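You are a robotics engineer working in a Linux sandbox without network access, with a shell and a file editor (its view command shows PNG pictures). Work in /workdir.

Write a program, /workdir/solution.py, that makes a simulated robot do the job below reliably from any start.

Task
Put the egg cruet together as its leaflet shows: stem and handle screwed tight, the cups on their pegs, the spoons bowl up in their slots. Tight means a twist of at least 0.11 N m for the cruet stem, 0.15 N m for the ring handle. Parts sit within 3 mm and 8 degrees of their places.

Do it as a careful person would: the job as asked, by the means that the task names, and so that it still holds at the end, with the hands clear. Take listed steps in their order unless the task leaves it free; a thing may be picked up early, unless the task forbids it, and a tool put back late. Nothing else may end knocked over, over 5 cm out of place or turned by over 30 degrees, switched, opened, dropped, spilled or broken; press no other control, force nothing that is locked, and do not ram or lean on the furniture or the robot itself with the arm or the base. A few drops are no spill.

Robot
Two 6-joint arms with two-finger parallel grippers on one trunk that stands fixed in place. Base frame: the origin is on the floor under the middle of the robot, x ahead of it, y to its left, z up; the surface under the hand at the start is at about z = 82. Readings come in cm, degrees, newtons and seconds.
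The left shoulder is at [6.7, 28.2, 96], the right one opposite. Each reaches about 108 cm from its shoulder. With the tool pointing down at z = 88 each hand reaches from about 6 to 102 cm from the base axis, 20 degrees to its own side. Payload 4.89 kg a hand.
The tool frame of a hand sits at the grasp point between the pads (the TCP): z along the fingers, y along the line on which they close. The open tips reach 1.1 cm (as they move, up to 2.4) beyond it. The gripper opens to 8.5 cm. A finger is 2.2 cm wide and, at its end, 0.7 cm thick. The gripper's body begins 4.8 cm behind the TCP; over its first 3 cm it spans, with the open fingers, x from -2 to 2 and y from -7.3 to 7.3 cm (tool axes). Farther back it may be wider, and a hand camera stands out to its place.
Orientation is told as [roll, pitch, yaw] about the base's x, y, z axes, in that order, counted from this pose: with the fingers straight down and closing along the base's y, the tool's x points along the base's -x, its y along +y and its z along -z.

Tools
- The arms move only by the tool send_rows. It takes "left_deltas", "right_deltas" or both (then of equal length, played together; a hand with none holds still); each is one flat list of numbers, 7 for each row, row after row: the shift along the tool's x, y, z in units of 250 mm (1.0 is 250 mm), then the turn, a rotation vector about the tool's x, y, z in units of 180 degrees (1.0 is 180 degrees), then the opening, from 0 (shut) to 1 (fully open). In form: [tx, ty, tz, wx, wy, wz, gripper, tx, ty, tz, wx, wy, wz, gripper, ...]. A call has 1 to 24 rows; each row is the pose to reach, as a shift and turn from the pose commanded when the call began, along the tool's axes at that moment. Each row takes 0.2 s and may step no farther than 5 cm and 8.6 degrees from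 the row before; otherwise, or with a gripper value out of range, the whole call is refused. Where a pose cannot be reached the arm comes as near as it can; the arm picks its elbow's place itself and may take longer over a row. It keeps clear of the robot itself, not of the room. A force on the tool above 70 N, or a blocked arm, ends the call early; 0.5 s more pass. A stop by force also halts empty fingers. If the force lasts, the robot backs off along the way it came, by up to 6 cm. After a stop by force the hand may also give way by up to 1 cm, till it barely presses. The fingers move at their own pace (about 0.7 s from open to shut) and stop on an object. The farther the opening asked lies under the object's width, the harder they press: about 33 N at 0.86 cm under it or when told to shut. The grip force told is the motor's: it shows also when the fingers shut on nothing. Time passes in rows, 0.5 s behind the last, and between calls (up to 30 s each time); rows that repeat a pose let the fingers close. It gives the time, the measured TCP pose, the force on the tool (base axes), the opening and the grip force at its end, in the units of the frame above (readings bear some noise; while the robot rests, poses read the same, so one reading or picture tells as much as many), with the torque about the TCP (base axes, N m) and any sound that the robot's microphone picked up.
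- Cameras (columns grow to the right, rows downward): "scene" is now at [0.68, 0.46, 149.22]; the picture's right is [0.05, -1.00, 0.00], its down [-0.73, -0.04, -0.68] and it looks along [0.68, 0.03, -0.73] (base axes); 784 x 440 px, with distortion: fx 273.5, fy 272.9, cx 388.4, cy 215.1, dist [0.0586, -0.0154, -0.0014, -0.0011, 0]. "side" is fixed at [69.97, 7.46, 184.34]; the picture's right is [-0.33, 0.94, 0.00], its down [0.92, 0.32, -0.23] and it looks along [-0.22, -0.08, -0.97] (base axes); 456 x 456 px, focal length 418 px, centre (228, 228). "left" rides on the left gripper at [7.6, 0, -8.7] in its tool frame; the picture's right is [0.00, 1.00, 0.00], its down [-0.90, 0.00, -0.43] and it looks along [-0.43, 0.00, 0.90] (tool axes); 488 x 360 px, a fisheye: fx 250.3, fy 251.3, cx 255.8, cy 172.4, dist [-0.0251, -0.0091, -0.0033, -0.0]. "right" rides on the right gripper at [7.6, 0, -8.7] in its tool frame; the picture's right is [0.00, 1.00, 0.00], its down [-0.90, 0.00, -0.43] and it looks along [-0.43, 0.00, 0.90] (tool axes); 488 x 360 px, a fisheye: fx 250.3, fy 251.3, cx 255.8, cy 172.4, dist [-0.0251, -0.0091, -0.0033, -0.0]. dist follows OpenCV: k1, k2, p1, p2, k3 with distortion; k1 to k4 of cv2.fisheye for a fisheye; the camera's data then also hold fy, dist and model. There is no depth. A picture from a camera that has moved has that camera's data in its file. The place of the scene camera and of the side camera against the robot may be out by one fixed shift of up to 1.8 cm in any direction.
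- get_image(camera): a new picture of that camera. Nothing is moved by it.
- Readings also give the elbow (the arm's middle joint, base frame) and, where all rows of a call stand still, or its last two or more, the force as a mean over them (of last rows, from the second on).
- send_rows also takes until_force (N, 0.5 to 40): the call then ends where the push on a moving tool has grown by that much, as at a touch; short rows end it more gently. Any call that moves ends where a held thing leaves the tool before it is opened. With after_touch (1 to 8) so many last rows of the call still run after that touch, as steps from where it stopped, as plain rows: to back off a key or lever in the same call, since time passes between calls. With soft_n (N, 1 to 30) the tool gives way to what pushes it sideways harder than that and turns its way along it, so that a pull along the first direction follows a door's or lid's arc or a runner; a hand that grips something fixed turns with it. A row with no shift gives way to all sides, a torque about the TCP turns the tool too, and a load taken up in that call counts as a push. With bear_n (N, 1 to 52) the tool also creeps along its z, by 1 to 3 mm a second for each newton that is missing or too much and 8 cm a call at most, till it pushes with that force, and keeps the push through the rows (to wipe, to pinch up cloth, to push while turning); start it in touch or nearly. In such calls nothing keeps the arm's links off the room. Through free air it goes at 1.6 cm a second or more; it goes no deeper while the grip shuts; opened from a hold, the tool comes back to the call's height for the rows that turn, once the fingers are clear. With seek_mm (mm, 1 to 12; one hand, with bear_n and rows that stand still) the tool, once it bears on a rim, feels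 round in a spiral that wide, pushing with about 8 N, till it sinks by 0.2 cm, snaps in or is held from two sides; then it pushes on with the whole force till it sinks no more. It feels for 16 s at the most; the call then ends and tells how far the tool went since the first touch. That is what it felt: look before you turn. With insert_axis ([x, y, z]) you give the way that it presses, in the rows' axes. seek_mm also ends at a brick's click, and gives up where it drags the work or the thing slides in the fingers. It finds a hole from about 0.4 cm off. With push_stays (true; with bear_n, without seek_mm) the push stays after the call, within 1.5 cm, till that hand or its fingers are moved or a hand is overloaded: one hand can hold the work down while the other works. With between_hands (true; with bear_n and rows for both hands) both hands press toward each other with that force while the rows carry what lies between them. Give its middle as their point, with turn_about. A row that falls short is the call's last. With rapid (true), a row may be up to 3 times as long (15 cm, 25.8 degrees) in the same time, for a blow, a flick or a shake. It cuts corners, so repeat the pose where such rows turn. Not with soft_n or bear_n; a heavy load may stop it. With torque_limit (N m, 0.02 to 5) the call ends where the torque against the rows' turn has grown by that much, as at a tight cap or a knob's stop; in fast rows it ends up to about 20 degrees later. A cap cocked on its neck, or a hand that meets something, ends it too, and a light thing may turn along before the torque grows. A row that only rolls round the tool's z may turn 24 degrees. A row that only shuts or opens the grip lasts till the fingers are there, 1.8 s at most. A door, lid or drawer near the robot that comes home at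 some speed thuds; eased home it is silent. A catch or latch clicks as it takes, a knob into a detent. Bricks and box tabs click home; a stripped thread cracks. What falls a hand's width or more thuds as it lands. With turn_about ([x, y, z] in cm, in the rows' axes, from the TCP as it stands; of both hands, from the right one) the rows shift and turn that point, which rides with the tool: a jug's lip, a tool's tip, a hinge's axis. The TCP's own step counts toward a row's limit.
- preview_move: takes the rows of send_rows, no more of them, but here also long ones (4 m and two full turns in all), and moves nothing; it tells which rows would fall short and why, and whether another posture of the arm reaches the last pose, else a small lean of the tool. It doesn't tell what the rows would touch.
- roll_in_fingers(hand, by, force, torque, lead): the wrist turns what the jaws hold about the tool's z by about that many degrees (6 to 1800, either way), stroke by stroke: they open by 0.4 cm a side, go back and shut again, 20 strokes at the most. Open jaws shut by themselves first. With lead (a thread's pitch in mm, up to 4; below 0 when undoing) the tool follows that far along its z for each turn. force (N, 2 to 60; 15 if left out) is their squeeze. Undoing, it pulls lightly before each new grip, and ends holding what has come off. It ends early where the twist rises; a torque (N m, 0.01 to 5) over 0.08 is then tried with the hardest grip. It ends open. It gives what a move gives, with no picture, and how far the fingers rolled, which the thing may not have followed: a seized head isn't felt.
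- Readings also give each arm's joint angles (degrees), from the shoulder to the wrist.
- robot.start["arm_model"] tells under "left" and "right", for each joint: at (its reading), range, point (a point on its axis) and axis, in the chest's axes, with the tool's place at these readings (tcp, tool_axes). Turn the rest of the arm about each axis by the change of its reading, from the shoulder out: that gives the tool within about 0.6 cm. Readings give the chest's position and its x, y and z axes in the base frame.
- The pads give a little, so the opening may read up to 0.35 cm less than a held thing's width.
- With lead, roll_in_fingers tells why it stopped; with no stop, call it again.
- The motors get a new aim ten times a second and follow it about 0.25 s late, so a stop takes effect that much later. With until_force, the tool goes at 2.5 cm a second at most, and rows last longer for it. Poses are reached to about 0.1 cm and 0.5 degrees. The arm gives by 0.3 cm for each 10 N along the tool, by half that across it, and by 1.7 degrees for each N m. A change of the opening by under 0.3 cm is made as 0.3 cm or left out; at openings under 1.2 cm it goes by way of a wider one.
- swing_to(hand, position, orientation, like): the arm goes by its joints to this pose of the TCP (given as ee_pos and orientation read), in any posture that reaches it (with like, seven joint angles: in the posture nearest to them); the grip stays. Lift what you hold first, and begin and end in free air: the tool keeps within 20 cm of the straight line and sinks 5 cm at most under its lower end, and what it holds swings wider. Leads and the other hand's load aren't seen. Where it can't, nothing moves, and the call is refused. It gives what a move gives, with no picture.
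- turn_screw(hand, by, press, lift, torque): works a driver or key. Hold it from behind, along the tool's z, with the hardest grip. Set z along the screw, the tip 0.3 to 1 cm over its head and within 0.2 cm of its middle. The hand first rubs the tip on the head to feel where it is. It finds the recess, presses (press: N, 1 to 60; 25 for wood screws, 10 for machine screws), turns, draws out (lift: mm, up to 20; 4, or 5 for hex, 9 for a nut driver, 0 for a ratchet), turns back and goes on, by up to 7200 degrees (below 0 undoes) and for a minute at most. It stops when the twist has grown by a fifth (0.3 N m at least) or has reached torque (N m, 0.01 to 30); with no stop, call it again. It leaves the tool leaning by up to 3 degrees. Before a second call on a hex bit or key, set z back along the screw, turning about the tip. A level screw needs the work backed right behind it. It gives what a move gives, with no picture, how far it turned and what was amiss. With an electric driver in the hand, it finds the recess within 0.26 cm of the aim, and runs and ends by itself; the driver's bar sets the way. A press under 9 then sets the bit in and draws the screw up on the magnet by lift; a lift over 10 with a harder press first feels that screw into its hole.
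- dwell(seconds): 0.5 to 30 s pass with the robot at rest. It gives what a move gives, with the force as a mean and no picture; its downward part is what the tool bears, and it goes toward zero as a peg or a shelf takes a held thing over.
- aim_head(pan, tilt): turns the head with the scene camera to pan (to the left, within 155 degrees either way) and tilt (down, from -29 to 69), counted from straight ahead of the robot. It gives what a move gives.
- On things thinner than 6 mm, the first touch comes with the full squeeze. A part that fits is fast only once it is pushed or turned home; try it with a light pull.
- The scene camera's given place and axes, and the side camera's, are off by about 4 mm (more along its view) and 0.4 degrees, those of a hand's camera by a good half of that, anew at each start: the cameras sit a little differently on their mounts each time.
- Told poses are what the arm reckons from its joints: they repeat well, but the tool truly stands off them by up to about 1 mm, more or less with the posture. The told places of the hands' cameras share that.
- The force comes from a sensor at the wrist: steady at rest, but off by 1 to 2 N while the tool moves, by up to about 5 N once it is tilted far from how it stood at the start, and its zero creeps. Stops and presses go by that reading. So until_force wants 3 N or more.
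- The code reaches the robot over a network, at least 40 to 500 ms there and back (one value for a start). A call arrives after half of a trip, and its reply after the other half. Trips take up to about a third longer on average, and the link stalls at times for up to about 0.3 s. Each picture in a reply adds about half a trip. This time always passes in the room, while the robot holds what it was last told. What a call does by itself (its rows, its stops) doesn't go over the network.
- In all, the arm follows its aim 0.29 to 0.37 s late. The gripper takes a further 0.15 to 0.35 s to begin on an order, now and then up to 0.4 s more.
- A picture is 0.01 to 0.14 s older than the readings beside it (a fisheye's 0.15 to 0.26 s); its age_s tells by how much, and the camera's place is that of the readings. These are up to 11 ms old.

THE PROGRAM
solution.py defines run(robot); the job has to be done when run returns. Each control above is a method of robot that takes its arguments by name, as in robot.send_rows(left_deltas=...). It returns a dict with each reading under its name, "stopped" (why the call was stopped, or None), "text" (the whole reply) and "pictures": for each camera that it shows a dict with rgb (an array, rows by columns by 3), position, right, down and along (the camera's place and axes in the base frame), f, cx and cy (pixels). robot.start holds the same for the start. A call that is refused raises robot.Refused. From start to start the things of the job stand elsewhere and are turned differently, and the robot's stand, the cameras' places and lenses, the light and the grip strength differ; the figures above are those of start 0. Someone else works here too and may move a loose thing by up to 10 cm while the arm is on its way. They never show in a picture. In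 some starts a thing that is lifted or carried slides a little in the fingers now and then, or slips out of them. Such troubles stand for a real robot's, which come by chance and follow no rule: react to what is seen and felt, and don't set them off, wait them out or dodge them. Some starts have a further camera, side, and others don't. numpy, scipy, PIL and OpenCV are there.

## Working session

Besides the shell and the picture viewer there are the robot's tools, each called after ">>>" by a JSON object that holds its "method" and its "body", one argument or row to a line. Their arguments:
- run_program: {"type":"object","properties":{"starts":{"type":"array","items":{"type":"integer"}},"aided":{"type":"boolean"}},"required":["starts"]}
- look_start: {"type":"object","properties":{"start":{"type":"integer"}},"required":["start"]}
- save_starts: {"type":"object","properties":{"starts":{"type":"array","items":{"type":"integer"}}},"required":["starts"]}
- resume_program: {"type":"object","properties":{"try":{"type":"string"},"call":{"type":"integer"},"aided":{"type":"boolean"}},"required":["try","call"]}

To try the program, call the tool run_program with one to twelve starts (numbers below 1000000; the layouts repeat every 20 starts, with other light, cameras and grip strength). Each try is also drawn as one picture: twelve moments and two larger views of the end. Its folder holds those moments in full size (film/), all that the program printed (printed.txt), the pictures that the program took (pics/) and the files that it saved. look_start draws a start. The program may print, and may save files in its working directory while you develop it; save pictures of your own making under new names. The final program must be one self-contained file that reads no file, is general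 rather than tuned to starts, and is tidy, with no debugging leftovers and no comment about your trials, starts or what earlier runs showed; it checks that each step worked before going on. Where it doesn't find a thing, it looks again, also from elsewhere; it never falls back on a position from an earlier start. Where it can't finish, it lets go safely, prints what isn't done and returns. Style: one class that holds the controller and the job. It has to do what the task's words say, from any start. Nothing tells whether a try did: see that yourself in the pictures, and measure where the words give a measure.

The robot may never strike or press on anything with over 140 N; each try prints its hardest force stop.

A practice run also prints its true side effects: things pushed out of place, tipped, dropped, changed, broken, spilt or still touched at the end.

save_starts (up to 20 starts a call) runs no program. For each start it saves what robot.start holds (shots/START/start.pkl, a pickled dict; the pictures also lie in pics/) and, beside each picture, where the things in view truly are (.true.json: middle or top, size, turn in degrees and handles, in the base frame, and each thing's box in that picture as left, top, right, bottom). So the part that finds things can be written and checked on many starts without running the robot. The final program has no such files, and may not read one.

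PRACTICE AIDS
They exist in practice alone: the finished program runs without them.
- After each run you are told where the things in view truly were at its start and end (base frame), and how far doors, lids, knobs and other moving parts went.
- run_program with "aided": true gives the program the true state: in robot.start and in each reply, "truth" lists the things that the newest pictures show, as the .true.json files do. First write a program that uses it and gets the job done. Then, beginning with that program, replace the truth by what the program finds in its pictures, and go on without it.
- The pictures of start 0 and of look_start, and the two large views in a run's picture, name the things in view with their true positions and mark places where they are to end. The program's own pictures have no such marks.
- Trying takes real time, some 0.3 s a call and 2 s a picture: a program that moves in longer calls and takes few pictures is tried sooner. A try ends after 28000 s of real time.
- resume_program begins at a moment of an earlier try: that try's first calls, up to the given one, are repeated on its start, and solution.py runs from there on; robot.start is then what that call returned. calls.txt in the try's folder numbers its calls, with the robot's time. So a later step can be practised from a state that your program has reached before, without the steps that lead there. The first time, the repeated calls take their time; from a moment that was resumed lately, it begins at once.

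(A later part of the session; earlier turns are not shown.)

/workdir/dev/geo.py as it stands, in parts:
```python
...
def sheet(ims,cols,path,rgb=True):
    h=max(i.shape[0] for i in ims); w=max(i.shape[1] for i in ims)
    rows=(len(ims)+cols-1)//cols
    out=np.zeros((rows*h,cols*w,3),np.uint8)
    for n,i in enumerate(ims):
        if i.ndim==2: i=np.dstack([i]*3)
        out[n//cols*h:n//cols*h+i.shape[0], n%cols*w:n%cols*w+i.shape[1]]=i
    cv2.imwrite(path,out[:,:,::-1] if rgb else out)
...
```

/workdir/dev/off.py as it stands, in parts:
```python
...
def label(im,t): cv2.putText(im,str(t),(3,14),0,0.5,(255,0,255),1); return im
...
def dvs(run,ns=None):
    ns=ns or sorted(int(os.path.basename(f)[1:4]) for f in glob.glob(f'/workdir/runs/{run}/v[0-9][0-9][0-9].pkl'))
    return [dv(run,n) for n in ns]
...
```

```bash
cd /workdir/dev; ./L 021_120 531 640 '^\. t=|TRUE|^>|^!!|found|TEXT' 140 | grep -v '!! \(carry\|fetch\|take\)\|> \(take\|carry\|approach\)\|TRUE shown' | head -40; python3 - <<'EOF'
from off import *
V=dvs('021_start120',[60,61,62,63,64,65]); sheet([label(v.rgb.copy(),v.n) for v in V],3,'/workdir/v/a.png')
EOF
```

```text
. t=532.0 r n=2 [41.49 -2.52 88.65] [0.0 0.0 44.9] F [0.0 0.1 -0.6] Tz -0.01 w 3.93
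. TRUE hold0 cup true-model [0.23 0.13 1.42] tilt 15/0 yaw 8.0/60
> steer t=532 right <[41.48 -2.53 86.92] z[0 0 -1.] x[-0.71 -0.7 0.]> [0.01 0.01 4.47] inf
. t=534.0 r n=3 [41.48 -2.55 86.94] [-0.1 0.0 44.9] F [-0.1 0.0 0.3] Tz 0.02 w 3.93
. t=537.0 r n=10 {until_force: 4} [41.42 -2.53 85.35] [0.0 0.0 44.9] F [-0.1 0.1 0.3] Tz 0.02 w 3.93
> forget t=537 cup@<[41.4 -2.53 80.88] x[0.5 0.87 0.]>
. t=538.6 r n=1 [41.43 -2.53 85.35] [-0.1 0.0 44.9] F [0.6 -0.2 0.5] Tz 0.01 w 5.43
. t=541.6 r n=5 {until_force: 10} [41.42 -2.48 90.33] [0.0 0.0 44.9] F [0.2 0.1 -0.7] Tz 0.0 w 5.43
> fetch t=542 cup
> hunt t=542 cup
> survey t=542 [[41.4 -2.54 84.]] 27 [cup] 0.47
. t=545.8 r n=15 [41.9 -60.02 111.81] [0.3 -0.1 -0.1] F [0.0 0.9 -0.2] Tz 0.01 w 5.43
. t=549.8 l n=15 [39.05 0.49 99.82] [-0.2 0.2 -54.7] F [0.0 0.1 -0.2] Tz 0.01 w 8.48
. t=553.0 l n=9 [37.48 -2.78 99.82] [0.1 0.2 0.3] F [1.1 0.1 -0.2] Tz 0.02 w 8.48
. t=556.3 l n=9 [39.15 -6.05 99.87] [0.1 0.5 55.6] F [0.7 -0.5 0.0] Tz 0.01 w 8.48
. found 0.88 off 0.16 cup@<[42.18 -1.7 81.9] x[1. 0 0.]>
> examine t=556 cup [[42.18 -1.7 84.5],[41.92 -1.91 85.36],[50.61 7.22 83.26],[52.78 -5.15 84.41],[50.75 6.2 83.76],[49.58 7.97 85.08],..9] 
. t=569.8 l n=16 [50.26 7.53 91.89] [-0.1 0.1 -54.6] F [0.6 -0.7 0.3] Tz 0.02 w 8.48
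. t=573.0 l n=9 [49.98 7.12 91.86] [0.0 0.1 0.4] F [0.6 -0.3 -0.1] Tz 0.03 w 8.48
. t=576.4 l n=9 [49.23 5.18 95.47] [0.0 -0.1 55.5] F [0.5 -0.6 -0.1] Tz 0.01 w 8.48
. t=588.1 l n=14 [41.62 59.81 112.08] [-0.1 0.2 0.6] F [0.8 -0.3 0.1] Tz 0.02 w 8.48
. t=592.3 r n=15 [52.37 -5.58 92.83] [0.1 0.0 54.9] F [0.1 -0.3 0.4] Tz 0.0 w 8.52
. t=595.7 r n=9 [52.2 -5.14 92.88] [0.0 0.0 0.1] F [0.3 -0.5 0.2] Tz 0.01 w 8.52
. t=599.0 r n=9 [51.44 -3.26 96.49] [0.3 0.0 -55.2] F [0.2 0.0 -0.6] Tz 0.0 w 8.52
. found 0.69 off 0.24 cup@<[55.73 -7.04 84.69] z[-0.82 0.55 0.15] x[-0.55 -0.83 -0.]>
> fetch t=599 cup
. t=608.6 r n=4 [41.69 -1.29 94.36] [0.1 0.0 -40.0] F [0.4 -0.2 0.0] Tz 0.02 w 8.52
. t=612.3 r n=11 [42.15 -1.67 91.01] [0.0 -0.1 29.8] F [0.3 0.0 1.0] Tz 0.01 w 5.64
. TRUE confirm cup true-model [0.15 0.04 0.] tilt 0/0 yaw 8.0/0
. t=615.8 r n=10 {until_force: 5} [42.15 -1.67 86.48] [0.0 -0.1 29.8] F [0.8 0.1 0.9] Tz 0.02 w 5.64
. t=618.1 r n=1 [42.15 -1.67 86.49] [0.0 -0.1 29.7] F [0.5 0.1 1.3] Tz 0.02 w 4.16
. t=619.7 r n=3 [42.11 -1.68 88.69] [0.0 -0.1 29.7] F [0.4 -0.2 -0.5] Tz 0.0 w 4.16
> lower t=620 {hand=right part=cup@<[42.15 -1.74 82.] x[1. 0 0.]>
. t=624.3 r n=16 [67.22 1.43 91.1] [0.1 0.0 -6.0] F [0.5 0.0 0.3] Tz 0.02 w 4.16
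. TRUE hold0 cup true-model [0.11 -0.04 -0.01] tilt 0/0 yaw -28.0/-36
> steer t=624 right <[67.31 1.43 89.34] z[0 0 -1.] x[-0.99 0.1 -0.]> [0.04 0 4.49] 0.09
. t=626.5 r n=3 [67.28 1.41 89.42] [0.1 0.0 -6.0] F [0.1 0.1 0.5] Tz 0.0 w 4.16
. t=629.9 r n=12 {until_force: 4} [67.29 1.43 87.87] [0.1 -0.1 -6.0] F [0.2 0.6 1.1] Tz 0.02 w 4.16 STOP12 force
. t=631.4 r n=1 [67.29 1.43 87.87] [0.1 0.0 -6.0] F [0.1 0.7 0.3] Tz 0.02 w 5.64
. t=633.0 r n=3 [67.28 1.42 92.45] [0.1 -0.1 -6.0] F [0.2 -0.3 -0.3] Tz -0.01 w 5.64
```

View /workdir/v/a.png

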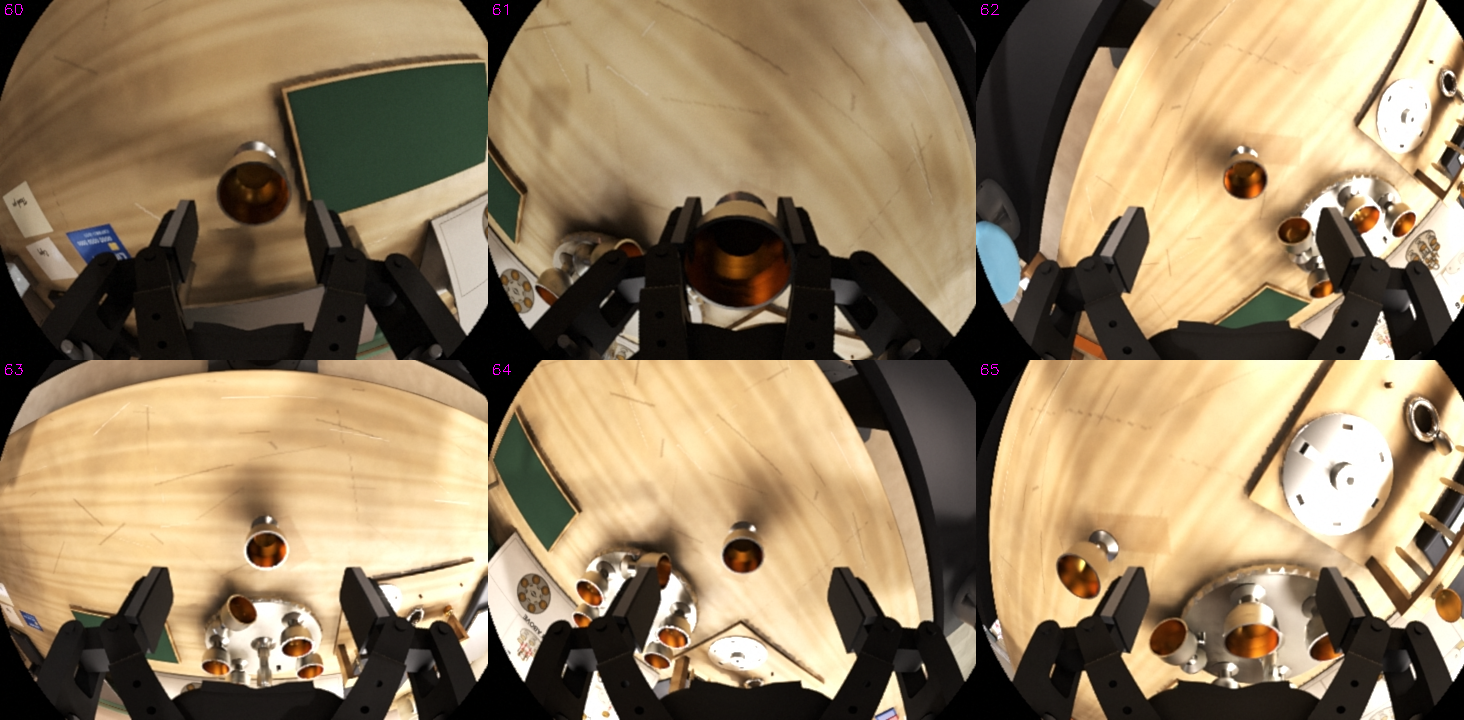

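```bash
cd /workdir; ls dev; wc -l dev/p*.py
```

```text
L
LN.npy
all.sh
bak019
bak021
base.pkl
cands.pkl
close_true.pkl
dbg.py
dbg2.py
e1.py
e10.py
e11.py
e2.py
e3.py
e4.py
e5.py
e6.py
e7.py
e8.py
e9.py
ed.py
fake.py
geo.py
geo0.py
go.sh
go14.sh
go2.sh
lib0.py
lying.pkl
mk.sh
names.py
off.py
old_p6.txt
p1_head.py
p2_geom.py
p3_shape.py
p4_parts.py
p5_arm.py
p6_job.py
replay.py
ring0.py
stockonly.py
t1.py
t10.py
t11.py
t12.py
t13.py
t14.py
t15.py
t16.py
t17.py
t18.py
t19.py
t2.py
t20.py
t21.py
t22.py
t23.py
t24.py
t25.py
t26.py
t27.py
t28.py
t29.py
t3.py
t30.py
t31.py
t32.py
t33.py
t34.py
t35.py
t36.py
t37.py
t38.py
t39.py
t4.py
t40.py
t41.py
t42.py
t43.py
t44.py
t45.py
t46.py
t5.py
t6.py
t7.py
t8.py
t9.py
t_base.py
t_cal.py
t_gauge.py
t_grip.py
x_arm.py
x_exp.py
   36 dev/p1_head.py
  283 dev/p2_geom.py
  229 dev/p3_shape.py
  220 dev/p4_parts.py
  228 dev/p5_arm.py
  546 dev/p6_job.py
 1542 total
```

```bash
cd /workdir/dev; cat p1_head.py p2_geom.py
```

```text
"""Puts the egg cruet together: stem, cups, spoon plate, collar, ring handle, spoons.

Lengths are in cm and angles in degrees. Parts are found by fitting their outlines to the pictures of the hand
cameras; a pose is a pair (point, rotation matrix).
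"""
from types import SimpleNamespace as Record

import cv2
import numpy as np
from scipy.optimize import least_squares
from scipy.spatial import cKDTree
from scipy.spatial.transform import Rotation

HANDS = ("left", "right")
X, Y, Z = np.eye(3)
DOWN = np.diag([-1.0, 1.0, -1.0])
FULL_WIDTH = 8.5
TABLE = 82.0
SILVER, GILT = 0, 1
SIDE = {"left": 1, "right": -1}
SHOULDER = {hand: np.array([6.0, 42.0 * SIDE[hand], 96.0]) for hand in HANDS}
CAMERA, GAZE = np.array([7.6, 0.0, -8.7]), np.array([-0.43, 0.0, 0.903])
CLOSE = 19.0  # the camera's distance for a close look
FAINT, FAIR, SURE = 0.38, 0.47, 0.55  # how well a part has to match the pictures
RAKE = 4.5  # how far a part is drawn out of a corner
SLOT_TRIES = (0, 0.08, -0.08, 0, 0.16, -0.16, 0.04, -0.04, 0.24, -0.24, 0.12, -0.12, 0.33, -0.33, 0)  # across a slot

# Straight edges of the open gripper as its own camera sees them (tool frame, from - to); the other finger mirrors them.
GRIPPER_EDGES = (
    (-1.164, 4.275, 1.186, -1.167, 4.275, -1.838), (0.794, 4.237, 1.137, -0.530, 4.222, 1.136),
    (0.977, 4.882, 1.077, 0.963, 4.319, 1.069), (0.650, 5.727, -1.973, 0.692, 5.692, -0.344),
    (1.550, 3.155, -4.605, 1.606, 2.284, -5.635), (1.680, 3.061, -6.653, 1.657, 4.053, -5.502),
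    (-1.262, 6.259, -3.843, -1.341, 6.015, -6.160), (1.104, 7.199, -7.062, 1.148, 7.544, -4.091),
    (0.999, 1.419, -4.776, 0.989, 0.936, -4.769), (0.972, 0.715, -4.783, 0.988, 0.206, -4.930),
    (0.610, 6.646, -3.097, 0.713, 6.111, -2.993))


# ---------------------------------------------------------------- geometry

def unit(v):
    v = np.asarray(v, float)
    return v / (np.linalg.norm(v, axis=-1, keepdims=True) + 1e-12)


def turn(axis, degrees):
    return Rotation.from_rotvec(unit(axis) * np.radians(degrees)).as_matrix()


def pointing(yaw, lean=0.0):
    """The tool pointing down, its fingers leaning ahead by this much."""
    return turn(Z, yaw) @ turn(Y, -lean) @ DOWN


def heading(yaw):
    return np.array([np.cos(np.radians(yaw)), np.sin(np.radians(yaw)), 0.0])


def bearing(v):
    return np.degrees(np.arctan2(v[1], v[0]))


def wrap(angle, period=360.0):
    return (angle + period / 2) % period - period / 2


def angle_between(a, b):
    return np.degrees(np.arccos(np.clip(unit(a) @ unit(b), -1, 1)))


def aligning(a, b):
    """The smallest rotation that takes direction a to direction b."""
    return turn(np.cross(a, b), angle_between(a, b))


def flat(v):
    return np.array([v[0], v[1], 0.0])


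def at_height(v, z):
    return np.array([v[0], v[1], z])


def apart(a, b):
    return float(np.hypot(a[0] - b[0], a[1] - b[1]))


def compose(a, b):
    return a[0] + a[1] @ b[0], a[1] @ b[1]


def inverse(pose):
    return -pose[0] @ pose[1], pose[1].T


def place(pose, points):
    return pose[0] + points @ pose[1].T


def raised(pose, by):
    return pose[0] + by * Z, pose[1]


def backed(pose, by):
    return pose[0] - by * pose[1][:, 2], pose[1]


# ---------------------------------------------------------------- the arms' build

def tip_reach(width):
    """How far the finger tips stand beyond the TCP at this opening."""
    return np.sqrt(5.75 ** 2 - (width / 2 - 0.57) ** 2) - 3.3


def posture(hand, pose):
    """How the arm stands at this tool pose: its reach to spare and pan, and its wrist's bend, roll and joints' places."""
    point, axes = pose
    wrist = point - 24.2 * axes[:, 2] - SHOULDER[hand]
    pan = bearing(wrist) + SIDE[hand] * np.degrees(np.arcsin(13.4 / max(np.hypot(*wrist[:2]), 13.4)))
    across = heading(pan + 90)
    link = unit(np.cross(axes[:, 2], across))
    joints = np.array([wrist, wrist - 10.0 * link, wrist - 10.0 * link - across * (wrist @ across)])
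    return Record(spare=81.7 - np.linalg.norm(joints[2]), pan=pan, joints=joints + SHOULDER[hand],
                  bend=angle_between(axes[:, 2], across), roll=bearing([-link @ axes[:, 0], -link @ axes[:, 1]]))


def within_reach(hand, pose):
    """The pose, drawn level toward the shoulder where it lies at the end of the arm's reach or beyond."""
    return pose[0] + unit(flat(SHOULDER[hand] - pose[0])) * 1.3 * max(0.0, 1.5 - posture(hand, pose).spare), pose[1]


def eased(hand, pose, pivot):
    """The pose, leaned toward the shoulder about a point that rides with the tool, where the arm is nearly stretched."""
    point = place(pose, pivot)
    lean = turn(np.cross(Z, SHOULDER[hand] - point), np.clip(2.0 * (1.0 - posture(hand, pose).spare), 0, 8))
    return point + lean @ (pose[0] - point), lean @ pose[1]


def lean_and_yaw(hand, pose):
    """The tool's lean as a rotation vector, and its yaw counted so that it follows the wrist's roll."""
    lean = aligning(-Z, pose[1][:, 2])
    pan = posture(hand, pose).pan
    return Rotation.from_matrix(lean).as_rotvec(), pan + wrap(bearing(-lean.T @ pose[1][:, 0]) - pan)


def between(hand, start, end, step, swivel):
    """The poses of a straight move, in steps of at most this length and angle."""
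    (lean0, yaw0), (lean1, yaw1) = lean_and_yaw(hand, start), lean_and_yaw(hand, end)
    turning = np.hypot(np.degrees(np.linalg.norm(lean1 - lean0)), yaw1 - yaw0)
    count = max(1, int(np.ceil(max(np.linalg.norm(end[0] - start[0]) / step, turning / swivel))))
    return [(start[0] + (end[0] - start[0]) * s,
             Rotation.from_rotvec(lean0 + (lean1 - lean0) * s).as_matrix() @ pointing(yaw0 + (yaw1 - yaw0) * s))
            for s in np.arange(1, count + 1) / count]


def gripper_gap(points, width):
    """How near points in the tool's frame come to the gripper at this opening."""
    pad, tip = width / 2, tip_reach(max(width - 1.5, 1.0))
    boxes = np.array([(-1.1, 1.1, pad, pad + 0.9, tip - 1.2, tip), (-1.1, 1.1, pad, pad + 1.15, tip - 2.4, tip - 1.2),
                      (-1.1, 1.1, pad, pad + 1.5, tip - 4.1, tip - 2.4), (-1.85, 1.85, 0.7, pad + 1.4, -8.3, tip - 4.1),
                      (-1.35, 1.35, pad, pad + 3.4, -8.5, tip - 4.0), (-1.35, 1.35, pad, pad / 2 + 5.0, -9.0, tip - 6.0),
                      (-1.35, 1.35, pad, pad / 3 + 6.1, -9.3, tip - 7.6), (-1.8, 1.8, 0, 2.6, -8.5, -4.8),
                      (-3.75, 3.75, 0, 2.0, -20, -7.8), (-2.0, 2.0, 0, 3.75, -20, -7.8), (-3.1, 3.1, 0, 3.1, -20, -7.8),
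                      (0, 10.0, 0, 1.3, -11.3, -8.1)])
    points = np.c_[points[:, 0], np.abs(points[:, 1]), points[:, 2]][:, None]
    return np.linalg.norm(np.clip(points, boxes[:, ::2], boxes[:, 1::2]) - points, axis=2).min(initial=9.0)


# ---------------------------------------------------------------- pictures

def project(view, points):
    """Pixels of points, for a fisheye or a plain lens."""
    x, y, z = np.moveaxis((points - view.position) @ view.axes, -1, 0)
    k = view.dist
    if view.fisheye:
        r = np.hypot(x, y) + 1e-9
        t = np.arctan2(r, z)
        t2 = t * t
        s = t * (1 + t2 * (k[0] + t2 * (k[1] + t2 * (k[2] + t2 * k[3])))) / r
        u, v = x * s, y * s
    else:
        z = np.maximum(z, 1e-3)
        x, y = np.clip(x / z, -2, 2), np.clip(y / z, -2, 2)
        r2 = x * x + y * y
        s = 1 + r2 * (k[0] + r2 * (k[1] + r2 * k[4]))
        u = x * s + 2 * k[2] * x * y + k[3] * (r2 + 2 * x * x)
        v = y * s + k[2] * (r2 + 2 * y * y) + 2 * k[3] * x * y
    return np.stack([u, v], -1) * view.focal + view.centre


def project_edges(view, points, tangents):
    """Pixels of edge points, and the edges' unit normals in the picture."""
    pixels = project(view, points)
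    along = unit(project(view, points + 0.01 * tangents) - pixels)
    return pixels, np.stack([-along[..., 1], along[..., 0]], -1)


def sample(image, pixels):
    """The image at a two-dimensional array of pixels; zero outside it."""
    return cv2.remap(image, pixels.astype(np.float32), None, cv2.INTER_LINEAR)


def edge_field(rgb, blur=0.7, floor=1.5):
    """Edge strength against the local contrast, as a vector at twice the gradient's angle. Colour counts threefold."""
    image = cv2.GaussianBlur(rgb.astype(np.float32), (0, 0), blur)
    image = 3 * image - 2 * image.mean(2, keepdims=True)
    gx = cv2.Scharr(image, cv2.CV_32F, 1, 0, scale=1 / 32)
    gy = cv2.Scharr(image, cv2.CV_32F, 0, 1, scale=1 / 32)
    xx, xy, yy = (gx * gx).mean(2), (gx * gy).mean(2), (gy * gy).mean(2)
    energy = xx + yy + 1e-9
    gain = 1 / (np.sqrt(energy) * (np.sqrt(cv2.GaussianBlur(energy, (0, 0), 3.0)) + floor))
    return np.dstack([(xx - yy) * gain, 2 * xy * gain])


def response(field, normals):
    """How strongly samples of an edge field show edges with these normals."""
    nx, ny = normals[..., 0], normals[..., 1]
    return field[..., 0] * (nx * nx - ny * ny) + field[..., 1] * 2 * nx * ny


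def metal_tints(rgb):
    """How much each pixel stands out from the wood as a silver glint, and as gilt."""
    image = cv2.GaussianBlur(rgb.astype(np.float32), (0, 0), 0.8) + 10
    warmth, light = np.log(image[..., 0] / image[..., 2]), image[..., 1]
    wood = (warmth > 0.3) & (light > 50)
    wood_warmth, wood_light = (np.median(np.r_[a[wood], usual]) for a, usual in ((warmth, 0.5), (light, 150)))
    silver = np.clip((0.75 - warmth / wood_warmth) / 0.4, 0, 1) * np.clip((light / wood_light - 0.5) / 0.4, 0, 1)
    glints = cv2.morphologyEx(silver.astype(np.float32), cv2.MORPH_TOPHAT, np.ones((25, 25)))
    return np.dstack([glints, np.clip((warmth - wood_warmth - 0.3) / 0.3, 0, 1)]).astype(np.float32)


def make_view(picture):
    axes = np.array([picture["right"], picture["down"], picture["along"]], float).T
    return Record(rgb=picture["rgb"], position=np.array(picture["position"], float),
                  axes=Rotation.from_matrix(axes).as_matrix(), fisheye=picture.get("model") == "fisheye",
                  focal=np.array([picture["f"], picture.get("fy", picture["f"])]),
                  centre=np.array([picture["cx"], picture["cy"]]), dist=np.array(picture.get("dist", np.zeros(5))),
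                  valid=np.ones(picture["rgb"].shape[:2], np.float32), field=edge_field(picture["rgb"]),
                  tints=metal_tints(picture["rgb"]))


def moved(view, position, axes):
    return Record(**{**vars(view), "position": position, "axes": axes})


def masked(view, valid):
    """The view with only this part of its picture left."""
    return Record(**{**vars(view), "valid": view.valid * valid, "field": view.field * valid[..., None],
                     "tints": view.tints * valid[..., None]})


def calibrate_mount(view):
    """Where a hand camera truly sits, from the open gripper's outline in its picture.

    The view is given in the tool's frame. Returns the view at its true place and the share of the outline that fits.
    """
    points, tangents, sides = [], [], []
    for edge in np.reshape(GRIPPER_EDGES, (-1, 2, 3)):
        for side in (1, -1):
            a, b = edge * [1, side, 1]
            count = int(np.clip(np.linalg.norm(b - a) * 6, 4, 12))
            points += list(np.linspace(a, b, count))
            tangents += [b - a] * count
            sides += [side] * count
    points, tangents, sides = np.array(points), np.array(tangents), np.array(sides)[:, None]
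    grey = cv2.GaussianBlur(view.rgb.astype(np.float32).mean(2), (0, 0), 0.8)
    rows = np.arange(len(points))[:, None]

    def mounted(x):
        return moved(view, view.position + x[:3], view.axes @ Rotation.from_rotvec(x[3:6], degrees=True).as_matrix())

    def outline(x):
        pixels, normals = project_edges(mounted(x), points, tangents)
        return pixels + normals * sides * (x[6] - 1.0), normals * sides

    def misfit(x, seen):
        pixels, normals = outline(x)
        return ((seen - pixels) * normals).sum(1)

    x = np.zeros(7)
    for span, spread in ((24, 6.0), (12, 3.0), (6, 1.5), (3, 0.5), (2, 0.3)):
        pixels, normals = outline(x)
        steps = np.arange(-span - 2, span + 2.01, 0.25)
        inner, before, after = (sample(grey, pixels[:, None] + normals[:, None] * (steps + d)[:, None])
                                for d in (-2.5, -0.75, 0.75))
        rise = after - before
        near = np.clip((rise / (inner + 15)).argmax(1)[:, None] + np.arange(-2, 7), 0, len(steps) - 1)
        peak = near[rows, rise[rows, near].argmax(1)[:, None]]
        near = np.clip(peak + np.arange(-5, 6), 0, len(steps) - 1)
        weight = np.maximum(rise[rows, near] - 0.6 * rise[rows, peak], 0) + 1e-9
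        seen = pixels + normals * ((weight * steps[near]).sum(1) / weight.sum(1))[:, None]
        good = rise[rows, peak][:, 0] > 12
        x = least_squares(lambda x: np.r_[misfit(x, seen)[good], x * spread], x, f_scale=spread,
                          loss="soft_l1" if spread > 1 else "cauchy").x
    return mounted(x), float(np.mean(good & (np.abs(misfit(x, seen)) < 0.6)))


def gripper_boxes(width):
    """The gripper at this opening as convex bodies, each given by its corners in the tool's frame."""
    pad, tip = width / 2, tip_reach(width)
    knuckle = tip - 4.7
    shapes = [(1.1, [(pad, tip), (pad + 0.7, tip), (pad + 1.5, tip - 3.8), (pad, tip - 3.8)]),
              (1.85, [(pad + 0.1, knuckle + 0.6), (pad + 1.4, knuckle + 0.6), (2.0, -8.3), (0.7, -7.3)]),
              (1.35, [(pad + 1.0, knuckle + 0.7), (pad + 3.3, knuckle + 0.5), (pad + 3.4, knuckle - 1.0),
                      (pad / 3 + 5.6, -8.5), (3.0, -8.5)])]
    bodies = [np.array([(x, side * y, z) for x in (-half, half) for y, z in corners])
              for half, corners in shapes for side in (1, -1)]
    return bodies + [np.array([(x, y, z) for x in (-1.8, 1.8) for y in (-2.6, 2.6) for z in (-4.8, -8.5)])]


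def open_area(view, width):
    """The part of a hand camera's picture (the view in the tool's frame) that shows the room."""
    hidden = np.zeros(view.rgb.shape[:2], np.uint8)
    for corners in gripper_boxes(width):
        edges = np.linspace(corners[:, None], corners[None], 5).reshape(-1, 3)
        cv2.fillConvexPoly(hidden, cv2.convexHull(np.round(project(view, edges)).astype(np.int32)), 1)
    v, u = np.indices(hidden.shape)
    hidden[np.hypot(u - view.centre[0], v - view.centre[1]) > 0.97 * view.focal[0]] = 1
    return 1.0 - cv2.dilate(hidden, np.ones((5, 5))).astype(np.float32)
```

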